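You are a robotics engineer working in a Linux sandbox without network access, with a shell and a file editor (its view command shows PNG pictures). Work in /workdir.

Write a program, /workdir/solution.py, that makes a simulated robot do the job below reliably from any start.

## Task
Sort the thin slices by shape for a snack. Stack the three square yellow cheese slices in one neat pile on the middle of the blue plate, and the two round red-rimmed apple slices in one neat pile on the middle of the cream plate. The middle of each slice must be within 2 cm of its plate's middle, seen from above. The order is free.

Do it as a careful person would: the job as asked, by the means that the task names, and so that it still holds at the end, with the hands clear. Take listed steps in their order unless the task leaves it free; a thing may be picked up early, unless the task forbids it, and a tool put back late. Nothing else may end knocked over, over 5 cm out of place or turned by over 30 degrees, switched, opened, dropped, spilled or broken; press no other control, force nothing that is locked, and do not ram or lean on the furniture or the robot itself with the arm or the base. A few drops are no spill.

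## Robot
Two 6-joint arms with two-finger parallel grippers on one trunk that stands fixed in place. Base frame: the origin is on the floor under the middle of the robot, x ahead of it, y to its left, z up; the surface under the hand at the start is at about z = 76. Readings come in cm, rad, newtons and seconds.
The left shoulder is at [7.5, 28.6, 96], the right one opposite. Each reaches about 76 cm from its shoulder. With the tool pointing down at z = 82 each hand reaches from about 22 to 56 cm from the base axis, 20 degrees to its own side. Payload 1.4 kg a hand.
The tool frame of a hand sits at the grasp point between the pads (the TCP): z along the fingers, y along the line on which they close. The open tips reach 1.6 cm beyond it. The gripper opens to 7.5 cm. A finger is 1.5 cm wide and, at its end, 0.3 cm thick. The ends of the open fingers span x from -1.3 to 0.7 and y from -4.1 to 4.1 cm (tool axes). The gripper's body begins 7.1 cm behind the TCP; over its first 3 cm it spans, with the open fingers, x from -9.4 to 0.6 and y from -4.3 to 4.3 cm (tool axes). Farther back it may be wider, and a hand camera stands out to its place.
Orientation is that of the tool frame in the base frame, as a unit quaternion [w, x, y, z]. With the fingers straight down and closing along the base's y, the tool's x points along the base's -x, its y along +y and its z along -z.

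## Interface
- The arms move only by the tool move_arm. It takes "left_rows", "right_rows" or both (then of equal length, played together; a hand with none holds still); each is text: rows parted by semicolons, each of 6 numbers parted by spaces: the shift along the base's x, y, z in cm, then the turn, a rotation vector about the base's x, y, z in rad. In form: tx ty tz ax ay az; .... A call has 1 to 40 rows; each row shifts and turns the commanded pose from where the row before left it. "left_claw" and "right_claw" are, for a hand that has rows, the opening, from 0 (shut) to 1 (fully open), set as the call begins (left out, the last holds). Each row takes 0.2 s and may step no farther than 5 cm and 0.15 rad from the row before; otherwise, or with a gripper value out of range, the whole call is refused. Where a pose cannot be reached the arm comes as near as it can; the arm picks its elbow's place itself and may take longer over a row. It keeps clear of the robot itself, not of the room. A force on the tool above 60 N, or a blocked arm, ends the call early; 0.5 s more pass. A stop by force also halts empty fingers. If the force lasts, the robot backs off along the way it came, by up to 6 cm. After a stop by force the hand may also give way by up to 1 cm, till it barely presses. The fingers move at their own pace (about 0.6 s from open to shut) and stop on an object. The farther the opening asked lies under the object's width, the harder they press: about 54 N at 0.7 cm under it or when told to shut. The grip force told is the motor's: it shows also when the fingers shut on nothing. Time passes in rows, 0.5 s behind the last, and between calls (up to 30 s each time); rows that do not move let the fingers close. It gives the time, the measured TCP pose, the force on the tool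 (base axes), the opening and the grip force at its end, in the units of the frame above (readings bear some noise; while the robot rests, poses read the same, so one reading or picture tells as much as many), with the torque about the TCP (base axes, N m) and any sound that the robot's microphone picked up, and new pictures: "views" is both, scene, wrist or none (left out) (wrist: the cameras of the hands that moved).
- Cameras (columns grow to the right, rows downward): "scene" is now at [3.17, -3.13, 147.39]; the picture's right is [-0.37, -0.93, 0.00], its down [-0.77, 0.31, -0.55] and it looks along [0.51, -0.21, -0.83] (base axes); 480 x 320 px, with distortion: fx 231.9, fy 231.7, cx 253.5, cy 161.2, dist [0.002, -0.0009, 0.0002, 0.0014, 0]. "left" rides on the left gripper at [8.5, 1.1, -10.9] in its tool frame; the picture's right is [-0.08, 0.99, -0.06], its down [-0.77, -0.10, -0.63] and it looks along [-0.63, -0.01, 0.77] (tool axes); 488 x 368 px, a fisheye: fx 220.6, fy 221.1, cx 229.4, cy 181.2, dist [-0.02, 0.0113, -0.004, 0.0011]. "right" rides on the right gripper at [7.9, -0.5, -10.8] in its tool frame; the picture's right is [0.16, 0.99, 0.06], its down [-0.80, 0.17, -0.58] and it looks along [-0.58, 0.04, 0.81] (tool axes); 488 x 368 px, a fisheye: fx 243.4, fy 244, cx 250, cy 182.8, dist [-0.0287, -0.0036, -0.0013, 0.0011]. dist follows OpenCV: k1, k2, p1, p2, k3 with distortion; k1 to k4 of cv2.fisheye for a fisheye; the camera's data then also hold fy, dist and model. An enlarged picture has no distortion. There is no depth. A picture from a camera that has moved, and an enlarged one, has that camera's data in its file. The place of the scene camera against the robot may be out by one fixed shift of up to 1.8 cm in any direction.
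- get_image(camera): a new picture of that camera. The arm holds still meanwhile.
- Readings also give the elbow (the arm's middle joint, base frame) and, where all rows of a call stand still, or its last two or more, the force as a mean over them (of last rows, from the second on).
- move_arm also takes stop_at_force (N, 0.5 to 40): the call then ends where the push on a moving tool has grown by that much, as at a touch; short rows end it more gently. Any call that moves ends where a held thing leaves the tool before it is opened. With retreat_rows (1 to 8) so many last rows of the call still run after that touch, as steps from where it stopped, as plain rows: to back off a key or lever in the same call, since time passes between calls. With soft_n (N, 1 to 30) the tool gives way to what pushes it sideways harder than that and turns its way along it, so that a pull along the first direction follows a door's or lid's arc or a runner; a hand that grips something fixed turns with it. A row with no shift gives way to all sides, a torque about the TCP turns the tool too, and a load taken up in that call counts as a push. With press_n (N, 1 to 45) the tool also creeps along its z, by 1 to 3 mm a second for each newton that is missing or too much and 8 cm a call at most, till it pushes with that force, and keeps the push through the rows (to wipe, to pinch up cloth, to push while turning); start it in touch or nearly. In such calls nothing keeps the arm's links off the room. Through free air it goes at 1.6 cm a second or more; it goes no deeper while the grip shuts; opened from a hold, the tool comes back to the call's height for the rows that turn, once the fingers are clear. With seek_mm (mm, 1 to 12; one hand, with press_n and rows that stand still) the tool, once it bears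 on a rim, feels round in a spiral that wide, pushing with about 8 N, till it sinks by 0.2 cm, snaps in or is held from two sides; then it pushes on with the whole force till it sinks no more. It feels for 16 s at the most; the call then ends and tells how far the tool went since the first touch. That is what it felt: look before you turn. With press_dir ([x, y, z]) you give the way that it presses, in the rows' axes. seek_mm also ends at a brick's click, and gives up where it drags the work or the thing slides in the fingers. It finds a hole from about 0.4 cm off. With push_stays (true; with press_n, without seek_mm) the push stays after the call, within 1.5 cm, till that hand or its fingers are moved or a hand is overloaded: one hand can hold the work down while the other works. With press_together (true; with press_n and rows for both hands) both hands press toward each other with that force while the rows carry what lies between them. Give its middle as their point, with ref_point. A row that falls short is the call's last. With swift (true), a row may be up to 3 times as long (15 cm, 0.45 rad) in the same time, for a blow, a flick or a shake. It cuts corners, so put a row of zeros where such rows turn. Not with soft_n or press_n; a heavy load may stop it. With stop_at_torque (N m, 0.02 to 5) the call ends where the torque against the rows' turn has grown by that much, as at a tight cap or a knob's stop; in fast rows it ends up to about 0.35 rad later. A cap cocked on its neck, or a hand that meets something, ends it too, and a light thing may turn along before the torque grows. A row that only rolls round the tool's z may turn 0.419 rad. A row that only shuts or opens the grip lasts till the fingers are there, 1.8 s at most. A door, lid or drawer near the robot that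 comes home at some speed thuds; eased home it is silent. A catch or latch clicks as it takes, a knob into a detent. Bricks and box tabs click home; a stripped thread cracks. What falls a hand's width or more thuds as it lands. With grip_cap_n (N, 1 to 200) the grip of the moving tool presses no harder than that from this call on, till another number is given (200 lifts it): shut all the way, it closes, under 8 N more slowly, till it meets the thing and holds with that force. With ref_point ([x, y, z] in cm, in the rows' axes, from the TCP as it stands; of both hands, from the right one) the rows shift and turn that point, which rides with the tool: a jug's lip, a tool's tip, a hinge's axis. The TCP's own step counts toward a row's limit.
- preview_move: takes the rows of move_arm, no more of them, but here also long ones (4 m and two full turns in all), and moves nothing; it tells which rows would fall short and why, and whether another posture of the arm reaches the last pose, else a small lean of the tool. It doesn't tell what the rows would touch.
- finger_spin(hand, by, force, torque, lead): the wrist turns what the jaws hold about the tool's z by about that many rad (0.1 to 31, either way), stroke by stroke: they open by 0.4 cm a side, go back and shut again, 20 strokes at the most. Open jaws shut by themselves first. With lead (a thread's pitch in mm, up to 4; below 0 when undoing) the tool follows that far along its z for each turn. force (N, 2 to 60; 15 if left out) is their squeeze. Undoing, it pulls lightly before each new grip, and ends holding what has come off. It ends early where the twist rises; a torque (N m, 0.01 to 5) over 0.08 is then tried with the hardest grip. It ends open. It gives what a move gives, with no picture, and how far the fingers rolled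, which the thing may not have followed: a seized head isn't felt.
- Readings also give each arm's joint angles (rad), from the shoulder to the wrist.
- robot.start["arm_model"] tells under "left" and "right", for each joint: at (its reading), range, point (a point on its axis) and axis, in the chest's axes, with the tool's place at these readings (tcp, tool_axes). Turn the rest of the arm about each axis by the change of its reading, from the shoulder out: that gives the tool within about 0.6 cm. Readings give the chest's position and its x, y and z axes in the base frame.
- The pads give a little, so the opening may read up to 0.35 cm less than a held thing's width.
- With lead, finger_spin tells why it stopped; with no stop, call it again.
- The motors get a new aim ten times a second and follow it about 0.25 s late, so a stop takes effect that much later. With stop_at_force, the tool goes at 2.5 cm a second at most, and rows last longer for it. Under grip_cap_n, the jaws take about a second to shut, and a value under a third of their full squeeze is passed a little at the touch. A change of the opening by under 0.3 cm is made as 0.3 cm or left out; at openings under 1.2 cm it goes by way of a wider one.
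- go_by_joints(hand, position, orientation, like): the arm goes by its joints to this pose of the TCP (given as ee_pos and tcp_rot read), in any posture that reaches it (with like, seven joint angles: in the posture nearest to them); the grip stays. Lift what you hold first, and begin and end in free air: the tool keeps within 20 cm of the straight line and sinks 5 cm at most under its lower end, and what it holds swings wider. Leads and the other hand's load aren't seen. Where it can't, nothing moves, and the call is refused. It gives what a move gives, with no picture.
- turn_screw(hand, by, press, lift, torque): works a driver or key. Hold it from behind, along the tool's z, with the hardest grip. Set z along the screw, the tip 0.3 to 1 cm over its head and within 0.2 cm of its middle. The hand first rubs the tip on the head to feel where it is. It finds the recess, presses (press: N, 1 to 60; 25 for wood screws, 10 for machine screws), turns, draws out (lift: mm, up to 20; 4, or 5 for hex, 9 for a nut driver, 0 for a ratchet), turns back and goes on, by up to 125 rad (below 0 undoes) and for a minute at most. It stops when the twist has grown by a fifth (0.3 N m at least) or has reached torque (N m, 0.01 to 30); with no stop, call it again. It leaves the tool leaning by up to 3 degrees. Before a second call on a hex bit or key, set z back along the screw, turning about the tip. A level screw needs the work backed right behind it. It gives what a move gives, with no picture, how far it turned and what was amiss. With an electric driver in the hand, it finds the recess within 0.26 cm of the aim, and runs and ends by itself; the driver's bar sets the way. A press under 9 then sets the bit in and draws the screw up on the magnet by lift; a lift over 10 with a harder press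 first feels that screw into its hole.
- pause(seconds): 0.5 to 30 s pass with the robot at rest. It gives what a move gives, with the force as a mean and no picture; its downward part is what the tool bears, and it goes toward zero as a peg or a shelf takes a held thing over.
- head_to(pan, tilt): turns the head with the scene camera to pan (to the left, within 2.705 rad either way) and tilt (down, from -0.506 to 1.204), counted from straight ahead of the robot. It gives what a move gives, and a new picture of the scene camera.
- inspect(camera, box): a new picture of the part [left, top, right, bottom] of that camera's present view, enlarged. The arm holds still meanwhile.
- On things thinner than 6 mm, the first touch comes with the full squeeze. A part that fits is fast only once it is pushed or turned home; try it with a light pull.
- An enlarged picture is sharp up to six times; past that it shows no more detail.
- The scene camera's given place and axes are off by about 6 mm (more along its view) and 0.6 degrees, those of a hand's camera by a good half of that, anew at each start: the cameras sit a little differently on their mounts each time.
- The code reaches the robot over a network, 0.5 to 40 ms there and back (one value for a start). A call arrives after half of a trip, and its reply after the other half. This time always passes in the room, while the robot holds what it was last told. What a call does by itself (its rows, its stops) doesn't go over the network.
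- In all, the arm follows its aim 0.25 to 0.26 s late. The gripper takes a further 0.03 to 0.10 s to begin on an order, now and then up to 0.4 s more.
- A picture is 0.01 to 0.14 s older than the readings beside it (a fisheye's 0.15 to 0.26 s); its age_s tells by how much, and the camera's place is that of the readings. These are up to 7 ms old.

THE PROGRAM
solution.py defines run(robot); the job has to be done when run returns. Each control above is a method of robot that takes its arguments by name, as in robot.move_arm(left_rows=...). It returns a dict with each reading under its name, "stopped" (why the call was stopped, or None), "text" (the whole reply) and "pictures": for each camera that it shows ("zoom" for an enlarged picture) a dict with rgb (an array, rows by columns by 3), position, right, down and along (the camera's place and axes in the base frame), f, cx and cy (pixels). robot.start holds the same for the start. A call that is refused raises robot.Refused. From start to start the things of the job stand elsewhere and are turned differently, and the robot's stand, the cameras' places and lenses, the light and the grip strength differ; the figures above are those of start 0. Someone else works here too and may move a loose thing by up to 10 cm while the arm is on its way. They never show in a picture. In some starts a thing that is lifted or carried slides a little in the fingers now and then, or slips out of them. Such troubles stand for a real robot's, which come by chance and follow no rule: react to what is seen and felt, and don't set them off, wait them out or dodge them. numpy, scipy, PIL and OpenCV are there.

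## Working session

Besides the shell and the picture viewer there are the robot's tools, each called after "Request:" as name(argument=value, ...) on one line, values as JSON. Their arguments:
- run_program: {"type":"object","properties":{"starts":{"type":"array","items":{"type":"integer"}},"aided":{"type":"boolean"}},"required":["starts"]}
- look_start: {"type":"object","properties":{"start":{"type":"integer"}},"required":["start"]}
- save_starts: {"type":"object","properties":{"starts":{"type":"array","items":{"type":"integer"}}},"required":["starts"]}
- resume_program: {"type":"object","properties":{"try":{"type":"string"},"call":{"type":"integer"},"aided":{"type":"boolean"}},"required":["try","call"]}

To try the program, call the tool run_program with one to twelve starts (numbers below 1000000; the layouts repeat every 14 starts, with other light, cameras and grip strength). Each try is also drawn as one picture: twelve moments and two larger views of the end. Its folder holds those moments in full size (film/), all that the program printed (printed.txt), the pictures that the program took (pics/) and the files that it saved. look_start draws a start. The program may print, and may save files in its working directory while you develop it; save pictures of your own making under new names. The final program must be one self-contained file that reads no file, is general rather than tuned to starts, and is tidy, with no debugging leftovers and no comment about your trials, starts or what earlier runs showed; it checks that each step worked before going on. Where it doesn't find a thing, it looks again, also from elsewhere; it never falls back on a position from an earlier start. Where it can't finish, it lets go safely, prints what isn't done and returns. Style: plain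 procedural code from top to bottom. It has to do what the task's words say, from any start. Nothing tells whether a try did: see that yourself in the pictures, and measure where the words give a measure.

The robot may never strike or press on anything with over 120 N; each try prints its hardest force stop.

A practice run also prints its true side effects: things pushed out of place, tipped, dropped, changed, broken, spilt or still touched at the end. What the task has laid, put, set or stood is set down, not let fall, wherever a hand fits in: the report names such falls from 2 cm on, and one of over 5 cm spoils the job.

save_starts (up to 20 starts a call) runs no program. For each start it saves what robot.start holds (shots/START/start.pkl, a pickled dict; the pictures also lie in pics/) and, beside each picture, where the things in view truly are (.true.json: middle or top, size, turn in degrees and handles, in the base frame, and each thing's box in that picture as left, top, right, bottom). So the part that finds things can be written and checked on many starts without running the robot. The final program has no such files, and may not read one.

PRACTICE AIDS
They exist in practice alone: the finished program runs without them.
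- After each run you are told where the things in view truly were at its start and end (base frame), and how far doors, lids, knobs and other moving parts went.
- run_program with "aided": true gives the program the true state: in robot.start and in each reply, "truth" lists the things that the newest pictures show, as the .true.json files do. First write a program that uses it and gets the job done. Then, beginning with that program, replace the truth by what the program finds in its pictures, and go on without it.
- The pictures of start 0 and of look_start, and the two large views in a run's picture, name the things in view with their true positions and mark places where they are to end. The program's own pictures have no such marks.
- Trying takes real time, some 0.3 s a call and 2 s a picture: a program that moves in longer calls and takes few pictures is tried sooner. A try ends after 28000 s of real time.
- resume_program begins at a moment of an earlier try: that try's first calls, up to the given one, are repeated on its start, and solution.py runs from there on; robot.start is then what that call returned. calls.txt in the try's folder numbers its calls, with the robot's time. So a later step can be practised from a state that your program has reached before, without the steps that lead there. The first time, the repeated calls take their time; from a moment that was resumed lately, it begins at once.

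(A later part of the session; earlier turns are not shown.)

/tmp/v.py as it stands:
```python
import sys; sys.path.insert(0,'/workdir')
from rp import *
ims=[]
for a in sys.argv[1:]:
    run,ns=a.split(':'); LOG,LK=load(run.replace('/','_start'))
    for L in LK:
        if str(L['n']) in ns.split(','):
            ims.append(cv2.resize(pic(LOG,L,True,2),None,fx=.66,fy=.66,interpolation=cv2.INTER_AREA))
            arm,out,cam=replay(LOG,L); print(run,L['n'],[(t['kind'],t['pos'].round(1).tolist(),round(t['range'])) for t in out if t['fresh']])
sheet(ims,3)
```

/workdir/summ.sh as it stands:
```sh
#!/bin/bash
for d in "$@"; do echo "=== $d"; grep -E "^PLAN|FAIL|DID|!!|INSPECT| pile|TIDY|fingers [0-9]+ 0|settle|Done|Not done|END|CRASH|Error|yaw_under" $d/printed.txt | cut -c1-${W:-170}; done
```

```bash
cd /workdir && W=200 ./summ.sh runs/019_start16 runs/019_start17 | grep -v -E "settle|yaw_under" | cut -c1-190 | head -190; grep DROP runs/019_start1[67]/printed.txt
```

```text
=== runs/019_start16
PLAN 2.5s ('right', 'ap(33.7,6.7,0.90 y0 t0 s1.00 v1.0 r75)', 'cost 0.9 hd 45 pitch 15 puthd 30', None)
PLAN 0.5s ('right', 'ap(33.7,5.4,0.88 y0 t0 s1.00 v1.0 r22)', 'cost 1.0 hd 45 pitch 15 puthd 30', None)
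 fingers 24 0.0 -> 6.05 5.7
 TIDY True apple [ 0.09 -0.16  1.34] yaw 0
PLAN 1.6s ('right', 'ap(31.1,-14.9,0.90 y0 t0 s1.00 v1.0 r75)', 'cost 1.3 hd 45 pitch 10 puthd 45', None)
PLAN 0.6s ('right', 'ap(30.8,-15.7,0.99 y0 t0 s1.00 v1.0 r20)', 'cost 1.3 hd 45 pitch 10 puthd 30', None)
 fingers 65 0.0 -> 5.95 5.2
 fingers 74 0.0 -> 0.0 0.0
DID DROP apple at 8.4 [('raclet', [31.8, 19.9, 76.0], 0), ('side p', [50.9, 5.3, 76.7], 0), ('raclet', [24.9, 0.9, 76.0], 0), ('raclet', [32.6, -25.7, 76.0], 0), ('apple ', [53.0, -16.6, 76.
FAIL put 74
INSPECT apple
 TIDY False apple [ 2.62 -0.51  1.33] yaw 180
 TIDY False apple [-3.43  0.3   1.47] yaw 0
 TIDY False apple [ 2.64 -0.5   1.32] yaw 0
 TIDY False apple [-3.46  0.27  1.65] yaw 0
 pile apple {'cheese': 0, 'apple': 1} {'apple'} set() [array([ 2.64, -0.5 ,  1.32]), array([-3.46,  0.27,  1.65])]
PLAN 1.7s ('right', 'ap(46.8,-16.2,1.60 y0 t8 s1.00 v1.0 r17)', 'cost -26.0 hd 0 pitch 15 puthd 30', array([36. ,  0. ,  0.9]))
PLAN 0.4s ('right', 'ap(46.9,-16.4,1.61 y0 t9 s1.00 v1.0 r21)', 'cost -26.0 hd 15 pitch 15 puthd 30', array([36. ,  0. ,  0.9]))
 fingers 109 0.0 -> 6.05 3.7
INSPECT apple
 TIDY False apple [ 2.65 -0.48  1.3 ] yaw 180
 TIDY False apple [ 2.66 -0.52  1.3 ] yaw 180
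 pile apple {'cheese': 0, 'apple': 1} {'apple'} set() [array([ 2.66, -0.52,  1.3 ])]
PLAN 1.1s ('right', 'ap(53.0,-17.2,1.25 y0 t0 s1.00 v1.0 r21)', 'cost -25.6 hd -0 pitch 20 puthd 45', array([ 34. , -10. ,   0.9]))
PLAN 0.4s ('right', 'ap(53.1,-16.8,1.26 y0 t0 s1.00 v1.0 r20)', 'cost -25.5 hd 0 pitch 20 puthd 45', array([ 34. , -10. ,   0.9]))
 fingers 166 0.0 -> 6.22 2.4
INSPECT apple
 pile apple {'cheese': 0, 'apple': 0} set() set() []
PLAN 1.1s ('right', 'ap(35.9,0.9,0.90 y0 t0 s1.00 v1.0 r77)', 'cost 1.0 hd 45 pitch 15 puthd 30', None)
PLAN 0.1s ('right', 'ap(36.0,0.1,0.84 y0 t0 s1.00 v1.0 r20)', 'cost 0.9 hd 45 pitch 15 puthd 30', None)
 fingers 215 0.0 -> 6.05 2.5
 TIDY True apple [-0.06  0.14  1.16] yaw 0
PLAN 1.6s ('right', 'ap(34.2,-9.2,0.90 y0 t0 s1.00 v1.0 r75)', 'cost 1.0 hd 45 pitch 15 puthd 30', None)
PLAN 0.6s ('right', 'ap(33.9,-10.0,0.92 y0 t0 s1.00 v1.0 r20)', 'cost 0.9 hd 45 pitch 10 puthd 45', None)
 fingers 257 0.0 -> 6.3 1.4
 TIDY True apple [-0.18 -0.03  2.27] yaw 165
PLAN 0.8s ('left', 'ch(25.1,0.5,0.80 y72 t0 s1.00 v1.0 r72)', 'cost 3.2 hd -108 pitch 30 puthd -30', None)
PLAN 0.2s ('left', 'ch(24.6,0.5,0.79 y71 t0 s1.00 v1.0 r21)', 'cost 4.3 hd -109 pitch 35 puthd -30', None)
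 fingers 294 0.0 -> 5.12 6.8
 fingers 302 0.0 -> 0.0 0.0
DID DROP cheese at 5.4 [('raclet', [31.8, 19.9, 76.0], 0), ('side p', [57.8, 6.2, 76.7], 0), ('raclet', [56.3, 5.5, 76.5], 0), ('raclet', [32.6, -25.7, 76.0], 0), ('apple ', [50.1, -16.2, 77
FAIL put 302
INSPECT cheese
 TIDY False cheese [-1.7  -0.51  1.3 ] yaw 123
 TIDY False cheese [-1.62 -0.61  1.25] yaw 124
 pile cheese {'cheese': 1, 'apple': 2} {'cheese'} set() [array([-1.62, -0.61,  1.25])]
PLAN 0.1s ('left', 'ch(56.4,5.6,1.26 y124 t0 s0.98 v1.0 r17)', 'cost -20.0 hd -56 pitch 30 puthd -60', array([34. ,  0. ,  0.8]))
PLAN 0.1s ('left', 'ch(56.3,5.7,1.40 y123 t0 s0.94 v1.0 r19)', 'cost -21.6 hd -57 pitch 30 puthd -60', array([34. ,  0. ,  0.8]))
 fingers 339 0.0 -> 5.12 6.7
INSPECT cheese
 pile cheese {'cheese': 0, 'apple': 2} set() set() []
PLAN 0.6s ('left', 'ch(34.1,-0.4,0.80 y122 t0 s0.91 v1.0 r76)', 'cost 2.4 hd -58 pitch 30 puthd -30', None)
PLAN 0.1s ('left', 'ch(33.9,0.0,0.74 y119 t0 s0.89 v1.0 r19)', 'cost 2.5 hd -61 pitch 30 puthd -30', None)
 fingers 393 0.0 -> 5.12 6.2
 TIDY True cheese [0.   0.09 1.38] yaw 150
PLAN 0.6s ('left', 'ch(32.1,19.4,0.80 y163 t0 s1.00 v1.0 r76)', 'cost 4.9 hd -17 pitch 25 puthd -30', None)
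PLAN 0.3s ('left', 'ch(31.7,19.8,0.70 y162 t0 s1.00 v1.0 r19)', 'cost 3.5 hd -18 pitch 20 puthd -30', None)
 fingers 431 0.0 -> 5.12 6.9
 fingers 439 0.0 -> 0.0 0.0
DID DROP cheese at 9.7 [('raclet', [45.7, 10.9, 76.0], 0), ('side p', [57.9, 6.2, 76.7], 0), ('raclet', [58.0, 6.2, 76.5], 0), ('raclet', [32.6, -25.7, 76.0], 0), ('apple ', [50.1, -16.2, 77
FAIL put 439
PLAN 0.6s ('left', 'ch(46.0,10.5,0.80 y73 t0 s0.77 v1.0 r76)', 'cost 3.5 hd -17 pitch 30 puthd -30', None)
PLAN 0.3s ('left', 'ch(45.8,10.9,0.84 y161 t0 s0.98 v1.0 r19)', 'cost 2.3 hd -19 pitch 30 puthd -30', None)
 fingers 476 0.0 -> 5.15 2.9
 TIDY True cheese [-0.15  0.07  2.05] yaw 151
PLAN 0.3s ('right', 'ch(33.0,-26.1,0.80 y46 t0 s1.00 v1.0 r79)', 'cost 6.4 hd 46 pitch 0 puthd 45', array([34. ,  0. ,  0.8]))
PLAN 0.2s ('right', 'ch(32.4,-26.3,0.80 y44 t0 s1.00 v1.0 r22)', 'cost 6.4 hd 44 pitch 0 puthd 45', array([34. ,  0. ,  0.8]))
 fingers 516 0.0 -> 5.17 3.7
PLAN 0.1s ('left', 'ch(34.3,1.2,0.80 y46 t0 s1.00 v1.0 r75)', 'cost 3.7 hd -44 pitch 30 puthd -29', None)
PLAN 0.1s ('left', 'ch(34.0,1.5,0.74 y44 t0 s1.00 v1.0 r19)', 'cost 3.9 hd -46 pitch 30 puthd -29', None)
 fingers 552 0.0 -> 5.75 4.4
 TIDY True cheese [-0.01  0.09  2.85] yaw 61
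Done: 3 cheese slices are piled on the blue plate.
Done: 2 apple slices are piled on the cream plate.
END calls 577 time 896.7
=== runs/019_start17
PLAN 1.1s ('left', 'ch(35.7,21.0,0.80 y57 t0 s1.00 v1.0 r78)', 'cost 1.0 hd -33 pitch 10 puthd -30', None)
PLAN 0.3s ('left', 'ch(35.7,22.2,1.07 y57 t0 s1.00 v1.0 r21)', 'cost 1.0 hd -33 pitch 10 puthd -30', None)
 fingers 21 0.0 -> 5.76 4.1
 TIDY True cheese [-0.02  0.03  1.38] yaw 60
PLAN 1.1s ('right', 'ap(30.8,-6.7,0.90 y0 t0 s1.00 v1.0 r75)', 'cost 1.0 hd 60 pitch 10 puthd 45', None)
PLAN 0.1s ('right', 'ap(30.8,-5.5,0.84 y0 t0 s1.00 v1.0 r22)', 'cost 0.9 hd 60 pitch 10 puthd 45', None)
 fingers 60 0.0 -> 6.05 3.6
 fingers 68 0.0 -> 0.0 0.0
DID DROP apple at 4.2 [('raclet', [50.9, 14.9, 76.6], 0), ('side p', [50.8, 14.9, 76.8], 0), ('raclet', [33.8, 2.5, 76.1], 0), ('raclet', [36.5, -18.2, 76.1], 0), ('apple ', [36.0, 9.7, 76.1
FAIL put 68
INSPECT apple
 TIDY False apple [-3.9   0.46  1.6 ] yaw 180
 TIDY False apple [-3.94  0.34  1.89] yaw 1
 pile apple {'cheese': 1, 'apple': 2} {'apple'} set() [array([-3.94,  0.34,  1.89])]
PLAN 0.9s ('right', 'ap(46.0,-7.7,1.82 y0 t10 s1.00 v1.0 r18)', 'cost -25.6 hd 1 pitch 15 puthd 60', array([32. , -8. ,  0.9]))
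PLAN 0.4s ('right', 'ap(45.9,-8.0,1.86 y0 t11 s1.00 v1.0 r21)', 'cost -25.7 hd 46 pitch 15 puthd 60', array([32. , -8. ,  0.9]))
PLAN 0.4s ('right', 'ap(45.8,-8.2,1.80 y0 t11 s1.00 v1.0 r21)', 'cost -25.8 hd 62 pitch 15 puthd 60', array([32. , -6. ,  0.9]))
 fingers 108 0.0 -> 6.08 4.2
INSPECT apple
 pile apple {'cheese': 1, 'apple': 0} set() set() []
PLAN 0.7s ('right', 'ap(32.1,-7.1,0.90 y0 t0 s1.00 v1.0 r75)', 'cost 1.0 hd 45 pitch 10 puthd 45', None)
PLAN 0.1s ('right', 'ap(32.1,-5.7,0.88 y0 t0 s1.00 v1.0 r21)', 'cost 0.9 hd 45 pitch 10 puthd 45', None)
 fingers 155 0.0 -> 6.05 4.2
 TIDY True apple [-0.05  0.12  1.38] yaw 0
INSPECT apple
 TIDY True apple [-0.07  0.11  1.37] yaw 180
 pile apple {'cheese': 1, 'apple': 1} set() set() [array([-0.07,  0.11,  1.37])]
PLAN 1.1s ('left', 'ch(33.4,2.1,0.80 y175 t0 s1.00 v1.0 r76)', 'cost 1.2 hd -95 pitch 10 puthd -30', None)
PLAN 0.1s ('left', 'ch(34.1,3.1,0.79 y175 t0 s0.86 v1.0 r20)', 'cost 1.2 hd -95 pitch 10 puthd -30', None)
 fingers 209 0.0 -> 5.76 6.1
 TIDY True cheese [-0.12  0.17  2.19] yaw 60
INSPECT apple
 TIDY True apple [-0.04  0.12  1.34] yaw 0
 pile apple {'cheese': 2, 'apple': 1} set() set() [array([-0.04,  0.12,  1.34])]
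PLAN 1.1s ('right', 'ap(37.1,12.1,0.90 y0 t0 s1.00 v0.5 r33)', 'cost 1.3 hd 30 pitch 20 puthd 30', None)
PLAN 0.5s ('right', 'ap(35.2,11.3,1.00 y0 t0 s1.00 v1.0 r19)', 'cost 1.1 hd 45 pitch 15 puthd 45', None)
 fingers 261 0.0 -> 6.21 2.8
 fingers 270 0.0 -> 0.0 0.1
DID DROP apple at 5.8 [('raclet', [50.9, 14.9, 76.6], 0), ('side p', [50.8, 14.9, 76.8], 0), ('raclet', [50.8, 15.1, 77.4], 0), ('raclet', [36.5, -18.2, 76.1], 0), ('apple ', [45.7, -4.8, 77
FAIL put 270
INSPECT apple
 TIDY True apple [ 0.11 -0.08  1.42] yaw 0
 pile apple {'cheese': 2, 'apple': 1} set() set() [array([ 0.11, -0.08,  1.42]), array([-4.08,  4.49,  2.36])]
PLAN 0.7s ('right', 'ap(45.9,-3.5,2.36 y0 t7 s0.88 v1.0 r22)', 'cost -26.0 hd 15 pitch 20 puthd 45', array([34. ,  0. ,  0.9]))
PLAN 0.4s ('right', 'ap(45.5,-3.6,2.32 y0 t13 s1.00 v1.0 r20)', 'cost -26.1 hd 0 pitch 15 puthd 45', array([34. ,  0. ,  0.9]))
 fingers 310 0.0 -> 6.05 3.0
INSPECT apple
 TIDY True apple [ 0.24 -0.09  1.28] yaw 0
 pile apple {'cheese': 2, 'apple': 1} set() set() [array([ 0.24, -0.09,  1.28])]
PLAN 0.5s ('right', 'ap(34.4,-1.6,0.90 y0 t0 s1.00 v1.0 r76)', 'cost 0.9 hd 45 pitch 15 puthd 45', None)
PLAN 0.1s ('right', 'ap(34.2,-0.0,0.93 y0 t0 s1.00 v1.0 r21)', 'cost 0.8 hd 45 pitch 10 puthd 45', None)
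 fingers 362 0.0 -> 5.86 5.9
 TIDY True apple [-0.04 -0.28  2.19] yaw 0
PLAN 0.3s ('left', 'ch(35.9,-18.3,0.80 y12 t0 s0.84 v1.0 r78)', 'cost 3.0 hd -78 pitch 30 puthd -30', None)
PLAN 0.1s ('left', 'ch(36.9,-18.0,0.80 y12 t0 s1.00 v1.0 r19)', 'cost 7.9 hd -78 pitch 30 puthd -30', None)
FAIL pick 400
PLAN 0.3s ('left', 'ch(29.8,-18.4,0.80 y11 t0 s0.86 v1.0 r76)', 'cost 1.9 hd -79 pitch 25 puthd -30', None)
PLAN 0.2s ('left', 'ch(30.8,-18.2,0.81 y11 t0 s1.00 v1.0 r19)', 'cost 2.1 hd -79 pitch 25 puthd -30', None)
 fingers 420 0.0 -> 5.76 3.7
 fingers 429 0.0 -> 0.0 0.1
DID DROP cheese at 9.3 [('raclet', [50.9, 14.9, 76.6], 0), ('side p', [50.8, 14.9, 76.8], 0), ('raclet', [50.8, 15.1, 77.4], 0), ('raclet', [43.8, 5.5, 77.2], 23), ('apple ', [50.0, -9.4, 77
FAIL put 429
INSPECT cheese
 TIDY True cheese [-0.57  0.13  2.3 ] yaw 60
 pile cheese {'cheese': 2, 'apple': 2} set() set() [array([-0.57,  0.13,  2.3 ])]
DID search 473
PLAN 0.4s ('left', 'ch(42.8,3.6,2.00 y138 t0 s1.00 v0.6 r41)', 'cost 5.9 hd -42 pitch 15 puthd -30', None)
PLAN 0.0s None
FAIL approach 476
INSPECT cheese
 TIDY True cheese [0.2  0.41 2.3 ] yaw 60
 pile cheese {'cheese': 2, 'apple': 2} set() set() [array([0.2 , 0.41, 2.3 ])]
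DID search 513
PLAN 0.4s ('left', 'ch(42.7,3.5,2.00 y137 t0 s1.00 v0.5 r42)', 'cost 5.6 hd -43 pitch 15 puthd -30', None)
PLAN 0.0s None
FAIL approach 516
INSPECT cheese
 TIDY True cheese [0.02 0.42 2.34] yaw 60
 pile cheese {'cheese': 2, 'apple': 2} set() set() [array([0.02, 0.42, 2.34])]
DID search 553
PLAN 0.4s ('left', 'ch(42.7,3.6,2.00 y138 t0 s1.00 v0.5 r42)', 'cost 6.3 hd -132 pitch 10 puthd -30', None)
PLAN 0.3s ('left', 'ch(42.8,4.8,-1.04 y141 t0 s0.75 v1.0 r23)', 'cost 23.6 hd -129 pitch 10 puthd -30', None)
FAIL pick 564
INSPECT cheese
 TIDY True cheese [-0.23  0.2   2.17] yaw 60
 pile cheese {'cheese': 2, 'apple': 2} set() set() [array([-0.23,  0.2 ,  2.17])]
DID search 604
PLAN 0.4s ('left', 'ch(42.7,3.5,2.00 y139 t0 s1.00 v0.5 r42)', 'cost 6.6 hd -131 pitch 10 puthd -30', None)
PLAN 0.3s ('left', 'ch(43.6,5.8,0.61 y141 t0 s0.88 v1.0 r21)', 'cost 10.9 hd -129 pitch -20 puthd -120', array([34. ,  0. ,  0.8]))
PLAN 0.3s ('left', 'ch(44.0,5.8,0.40 y141 t0 s0.83 v1.0 r22)', 'cost 13.1 hd -129 pitch -25 puthd -120', array([34. ,  0. ,  0.8]))
FAIL pick 630
INSPECT cheese
 TIDY True cheese [-0.24  0.32  2.4 ] yaw 60
 pile cheese {'cheese': 2, 'apple': 2} set() set() [array([-0.24,  0.32,  2.4 ])]
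DID search 670
PLAN 0.5s ('left', 'ch(42.6,3.5,2.00 y138 t0 s1.00 v0.5 r42)', 'cost 6.3 hd -42 pitch 35 puthd -30', None)
PLAN 0.0s None
FAIL approach 673
INSPECT cheese
 TIDY True cheese [-0.27  0.27  2.22] yaw 60
 pile cheese {'cheese': 2, 'apple': 2} set() set() [array([-0.27,  0.27,  2.22])]
DID search 710
PLAN 0.5s ('left', 'ch(42.7,3.6,2.00 y139 t0 s1.00 v0.5 r42)', 'cost 6.6 hd -131 pitch 10 puthd -30', None)
PLAN 0.3s ('left', 'ch(42.8,4.8,-1.19 y141 t0 s0.78 v1.0 r23)', 'cost 25.6 hd -129 pitch 10 puthd -30', None)
FAIL pick 721
INSPECT cheese
 TIDY True cheese [-0.18  0.16  2.21] yaw 60
 pile cheese {'cheese': 2, 'apple': 2} set() set() [array([-0.18,  0.16,  2.21])]
DID search 761
PLAN 0.4s ('left', 'ch(42.6,3.5,2.00 y138 t0 s1.00 v0.6 r42)', 'cost 7.1 hd 48 pitch 10 puthd -30', None)
PLAN 0.0s None
FAIL approach 764
INSPECT cheese
runs/019_start16/printed.txt:DID DROP apple at 8.4 [('raclet', [31.8, 19.9, 76.0], 0), ('side p', [50.9, 5.3, 76.7], 0), ('raclet', [24.9, 0.9, 76.0], 0), ('raclet', [32.6, -25.7, 76.0], 0), ('apple ', [53.0, -16.6, 76.5], 0), ('side p', [50.3, -16.2, 76.7], 0), ('apple ', [46.7, -16.0, 77.0], 9)]
runs/019_start16/printed.txt:DID DROP cheese at 5.4 [('raclet', [31.8, 19.9, 76.0], 0), ('side p', [57.8, 6.2, 76.7], 0), ('raclet', [56.3, 5.5, 76.5], 0), ('raclet', [32.6, -25.7, 76.0], 0), ('apple ', [50.1, -16.2, 77.4], 0), ('side p', [50.3, -16.2, 76.7], 0), ('apple ', [50.1, -16.1, 76.5], 0)]
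runs/019_start16/printed.txt:DID DROP cheese at 9.7 [('raclet', [45.7, 10.9, 76.0], 0), ('side p', [57.9, 6.2, 76.7], 0), ('raclet', [58.0, 6.2, 76.5], 0), ('raclet', [32.6, -25.7, 76.0], 0), ('apple ', [50.1, -16.2, 77.4], 0), ('side p', [50.3, -16.2, 76.7], 0), ('apple ', [50.1, -16.1, 76.5], 0)]
runs/019_start17/printed.txt:DID DROP apple at 4.2 [('raclet', [50.9, 14.9, 76.6], 0), ('side p', [50.8, 14.9, 76.8], 0), ('raclet', [33.8, 2.5, 76.1], 0), ('raclet', [36.5, -18.2, 76.1], 0), ('apple ', [36.0, 9.7, 76.1], 0), ('side p', [50.1, -9.0, 76.8], 0), ('apple ', [46.1, -9.0, 77.2], 11)]
runs/019_start17/printed.txt:DID DROP apple at 5.8 [('raclet', [50.9, 14.9, 76.6], 0), ('side p', [50.8, 14.9, 76.8], 0), ('raclet', [50.8, 15.1, 77.4], 0), ('raclet', [36.5, -18.2, 76.1], 0), ('apple ', [45.7, -4.8, 77.7], 14), ('side p', [50.1, -9.0, 76.8], 0), ('apple ', [50.2, -9.1, 76.6], 0)]
runs/019_start17/printed.txt:DID DROP cheese at 9.3 [('raclet', [50.9, 14.9, 76.6], 0), ('side p', [50.8, 14.9, 76.8], 0), ('raclet', [50.8, 15.1, 77.4], 0), ('raclet', [43.8, 5.5, 77.2], 23), ('apple ', [50.0, -9.4, 77.5], 0), ('side p', [50.1, -9.0, 76.8], 0), ('apple ', [50.3, -9.1, 76.6], 0)]
```

```bash
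cd /workdir && grep -E "^ look (4[3-7][0-9]|55[0-9]|56[0-9])|SURVEY 4[3-7]" -A1 runs/019_start17/printed.txt | cut -c1-260 | head -60; python3 /tmp/v.py 019/17:448,449,450,451,476,556,563,564,607,673,764
```

```text
SURVEY 46 ch(33.4,2.1,0.80 y175 t0 s1.00 v1.0 r75) ap(35.7,9.2,0.90 y0 t0 s1.00 v1.0 r77) ap(30.8,-6.7,0.90 y0 t0 s1.00 v1.0 r75) cr(49.5,-9.4,1.83 y0 t0 s1.00 v1.0 r83) ch(49.8,14.2,2.00 y60 t0 s1.00 v1.0 r84) bl(50.4,14.3,1.83 y0 t0 s0.99 v1.0 r84) ch(36.0,-
PLAN 1.1s ('right', 'ap(30.8,-6.7,0.90 y0 t0 s1.00 v1.0 r75)', 'cost 1.0 hd 60 pitch 10 puthd 45', None)
--
SURVEY 439 ap(49.6,-9.8,2.00 y0 t0 s1.00 v1.0 r84) cr(49.5,-9.4,1.83 y0 t0 s1.00 v1.0 r83) bl(50.5,14.3,1.83 y0 t0 s0.92 v1.0 r84)
SURVEY 445 ap(49.6,-9.6,2.00 y0 t0 s1.00 v1.0 r84) cr(49.5,-9.2,1.83 y0 t0 s1.00 v1.0 r83) bl(50.5,14.5,1.83 y0 t0 s0.92 v1.0 r84) ch(50.4,14.6,2.00 y61 t0 s0.95 v1.0 r81)
INSPECT cheese
 look 448 711s l tip [50.63 14.51  9.95] hd -15 pt 17 off -75.51 skew [-0.76 -2.88] w 7.49 0.0N 
       ch(50.9,15.3,2.26 y60 t0 s1.00 v1.0 r21) ap(50.1,-8.9,2.00 y0 t0 s1.00 v1.0 r34) cr(50.0,-8.3,1.83 y0 t0 s1.00 v0.8 r33) bl(51.4,15.2,1.79 y0 t0 s0.76 v0.9 r21)
--
 look 452 723s l tip [26.03 12.34  7.62] hd -45 pt -1 off -77.18 skew [-0.26 -1.53] w 7.49 0.1N 
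       bl(48.4,15.4,1.83 y0 t0 s0.84 v0.5 r33)
 look 456 733s r tip [ 26.14 -12.18   9.36] hd 45 pt 0 off -75.83 skew [-0.34  2.48] w 7.46 0.0N 
       cr(49.5,-9.7,1.83 y0 t0 s1.00 v0.5 r36) ch(42.8,3.6,2.00 y138 t0 s1.00 v0.6 r41)
 look 460 742s l tip [33.7  28.18  9.16] hd 0 pt -0 off -77.18 skew [-0.26 -1.53] w 7.49 0.1N 
       
 look 464 750s r tip [ 33.83 -28.1    9.22] hd -0 pt 0 off -75.83 skew [-0.34  2.48] w 7.46 0.0N 
       
 look 468 759s l tip [45.96 12.2  11.12] hd -30 pt 16 off -75.45 skew [-1.22 -1.73] w 7.49 0.1N 
       ch(50.5,15.3,2.41 y60 t0 s1.00 v1.0 r23) cr(49.9,-8.7,1.83 y0 t0 s1.00 v0.8 r36) ap(50.0,-9.3,2.00 y0 t0 s1.00 v1.0 r36) bl(50.8,15.1,1.88 y0 t0 s0.95 v1.0 r24)
 look 472 771s r tip [ 46.24 -12.21   9.38] hd 30 pt 11 off -75.94 skew [-0.27  2.41] w 7.46 0.1N 
       ap(50.2,-8.5,2.06 y0 t0 s1.00 v1.0 r24) cr(50.1,-8.3,1.83 y0 t0 s1.00 v0.8 r24)
--
 look 476 783s l tip [42.62  4.03  8.76] hd -42 pt 15 off -75.44 skew [-1.17 -1.75] w 7.49 0.1N 
       ch(50.8,15.4,2.40 y60 t0 s1.00 v1.0 r23) cr(50.2,-8.7,1.83 y0 t0 s1.00 v0.8 r31) ap(50.3,-9.2,2.00 y0 t0 s0.98 v0.8 r31) bl(51.0,15.3,1.95 y0 t0 s0.89 v0.6 r24)
--
SURVEY 479 ap(49.6,-9.8,2.00 y0 t0 s1.00 v1.0 r84) cr(49.5,-9.4,1.83 y0 t0 s1.00 v1.0 r83) bl(50.4,14.3,1.83 y0 t0 s0.92 v1.0 r84) ch(50.4,14.5,2.00 y59 t0 s0.95 v1.0 r80)
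SURVEY 485 ap(49.6,-9.6,2.00 y0 t0 s1.00 v1.0 r84) cr(49.5,-9.2,1.83 y0 t0 s1.00 v1.0 r83) bl(50.4,14.4,1.83 y0 t0 s0.92 v1.0 r84) ch(50.3,14.6,2.00 y60 t0 s0.81 v1.0 r80)
--
 look 552 954s r tip [ 46.13 -12.27   9.32] hd 30 pt 10 off -75.91 skew [-0.24  2.56] w 7.46 0.1N 
       ap(50.2,-8.5,1.99 y0 t0 s1.00 v1.0 r24) cr(50.1,-8.3,1.83 y0 t0 s1.00 v0.8 r24)
--
 look 556 967s l tip [43.21  4.25  8.94] hd -132 pt 10 off -75.32 skew [-1.03 -0.96] w 7.49 0.1N 
       ap(50.0,-9.2,2.10 y0 t0 s1.00 v1.0 r27) cr(50.0,-8.6,1.91 y0 t0 s1.00 v0.8 r27) ch(42.8,4.8,-1.04 y141 t0 s0.75 v1.0 r23)
--
 look 564 976s l tip [42.99  5.3   0.27] hd -129 pt 10 off -75.32 skew [-1.03 -0.96] w 7.49 0.0N 
       ap(50.3,-9.5,2.00 y0 t0 s0.96 v0.8 r24)
019/17 448 [('cheese', [50.9, 15.3, 2.3], 21), ('apple', [50.1, -8.9, 2.0], 34), ('cream', [50.0, -8.3, 1.8], 33), ('blue', [51.4, 15.2, 1.8], 21)]
019/17 476 [('cheese', [50.8, 15.4, 2.4], 23), ('cream', [50.2, -8.7, 1.8], 31), ('apple', [50.3, -9.2, 2.0], 31), ('blue', [51.0, 15.3, 2.0], 24)]
019/17 556 [('apple', [50.0, -9.2, 2.1], 27), ('cream', [50.0, -8.6, 1.9], 27), ('cheese', [42.8, 4.8, -1.0], 23)]
019/17 564 [('apple', [50.3, -9.5, 2.0], 24)]
019/17 607 [('apple', [50.1, -9.1, 2.1], 27), ('cream', [50.1, -8.6, 1.9], 27), ('cheese', [43.6, 5.8, 0.6], 21)]
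019/17 673 [('cheese', [51.3, 15.4, 2.0], 22), ('cream', [50.3, -8.8, 1.8], 31), ('apple', [50.7, -9.6, 2.0], 31), ('blue', [51.3, 15.1, 1.9], 23)]
019/17 764 [('cheese', [51.0, 15.6, 2.0], 30), ('apple', [50.1, -9.1, 2.1], 24), ('cream', [50.1, -8.7, 1.8], 24), ('blue', [51.1, 15.4, 1.8], 30)]
```

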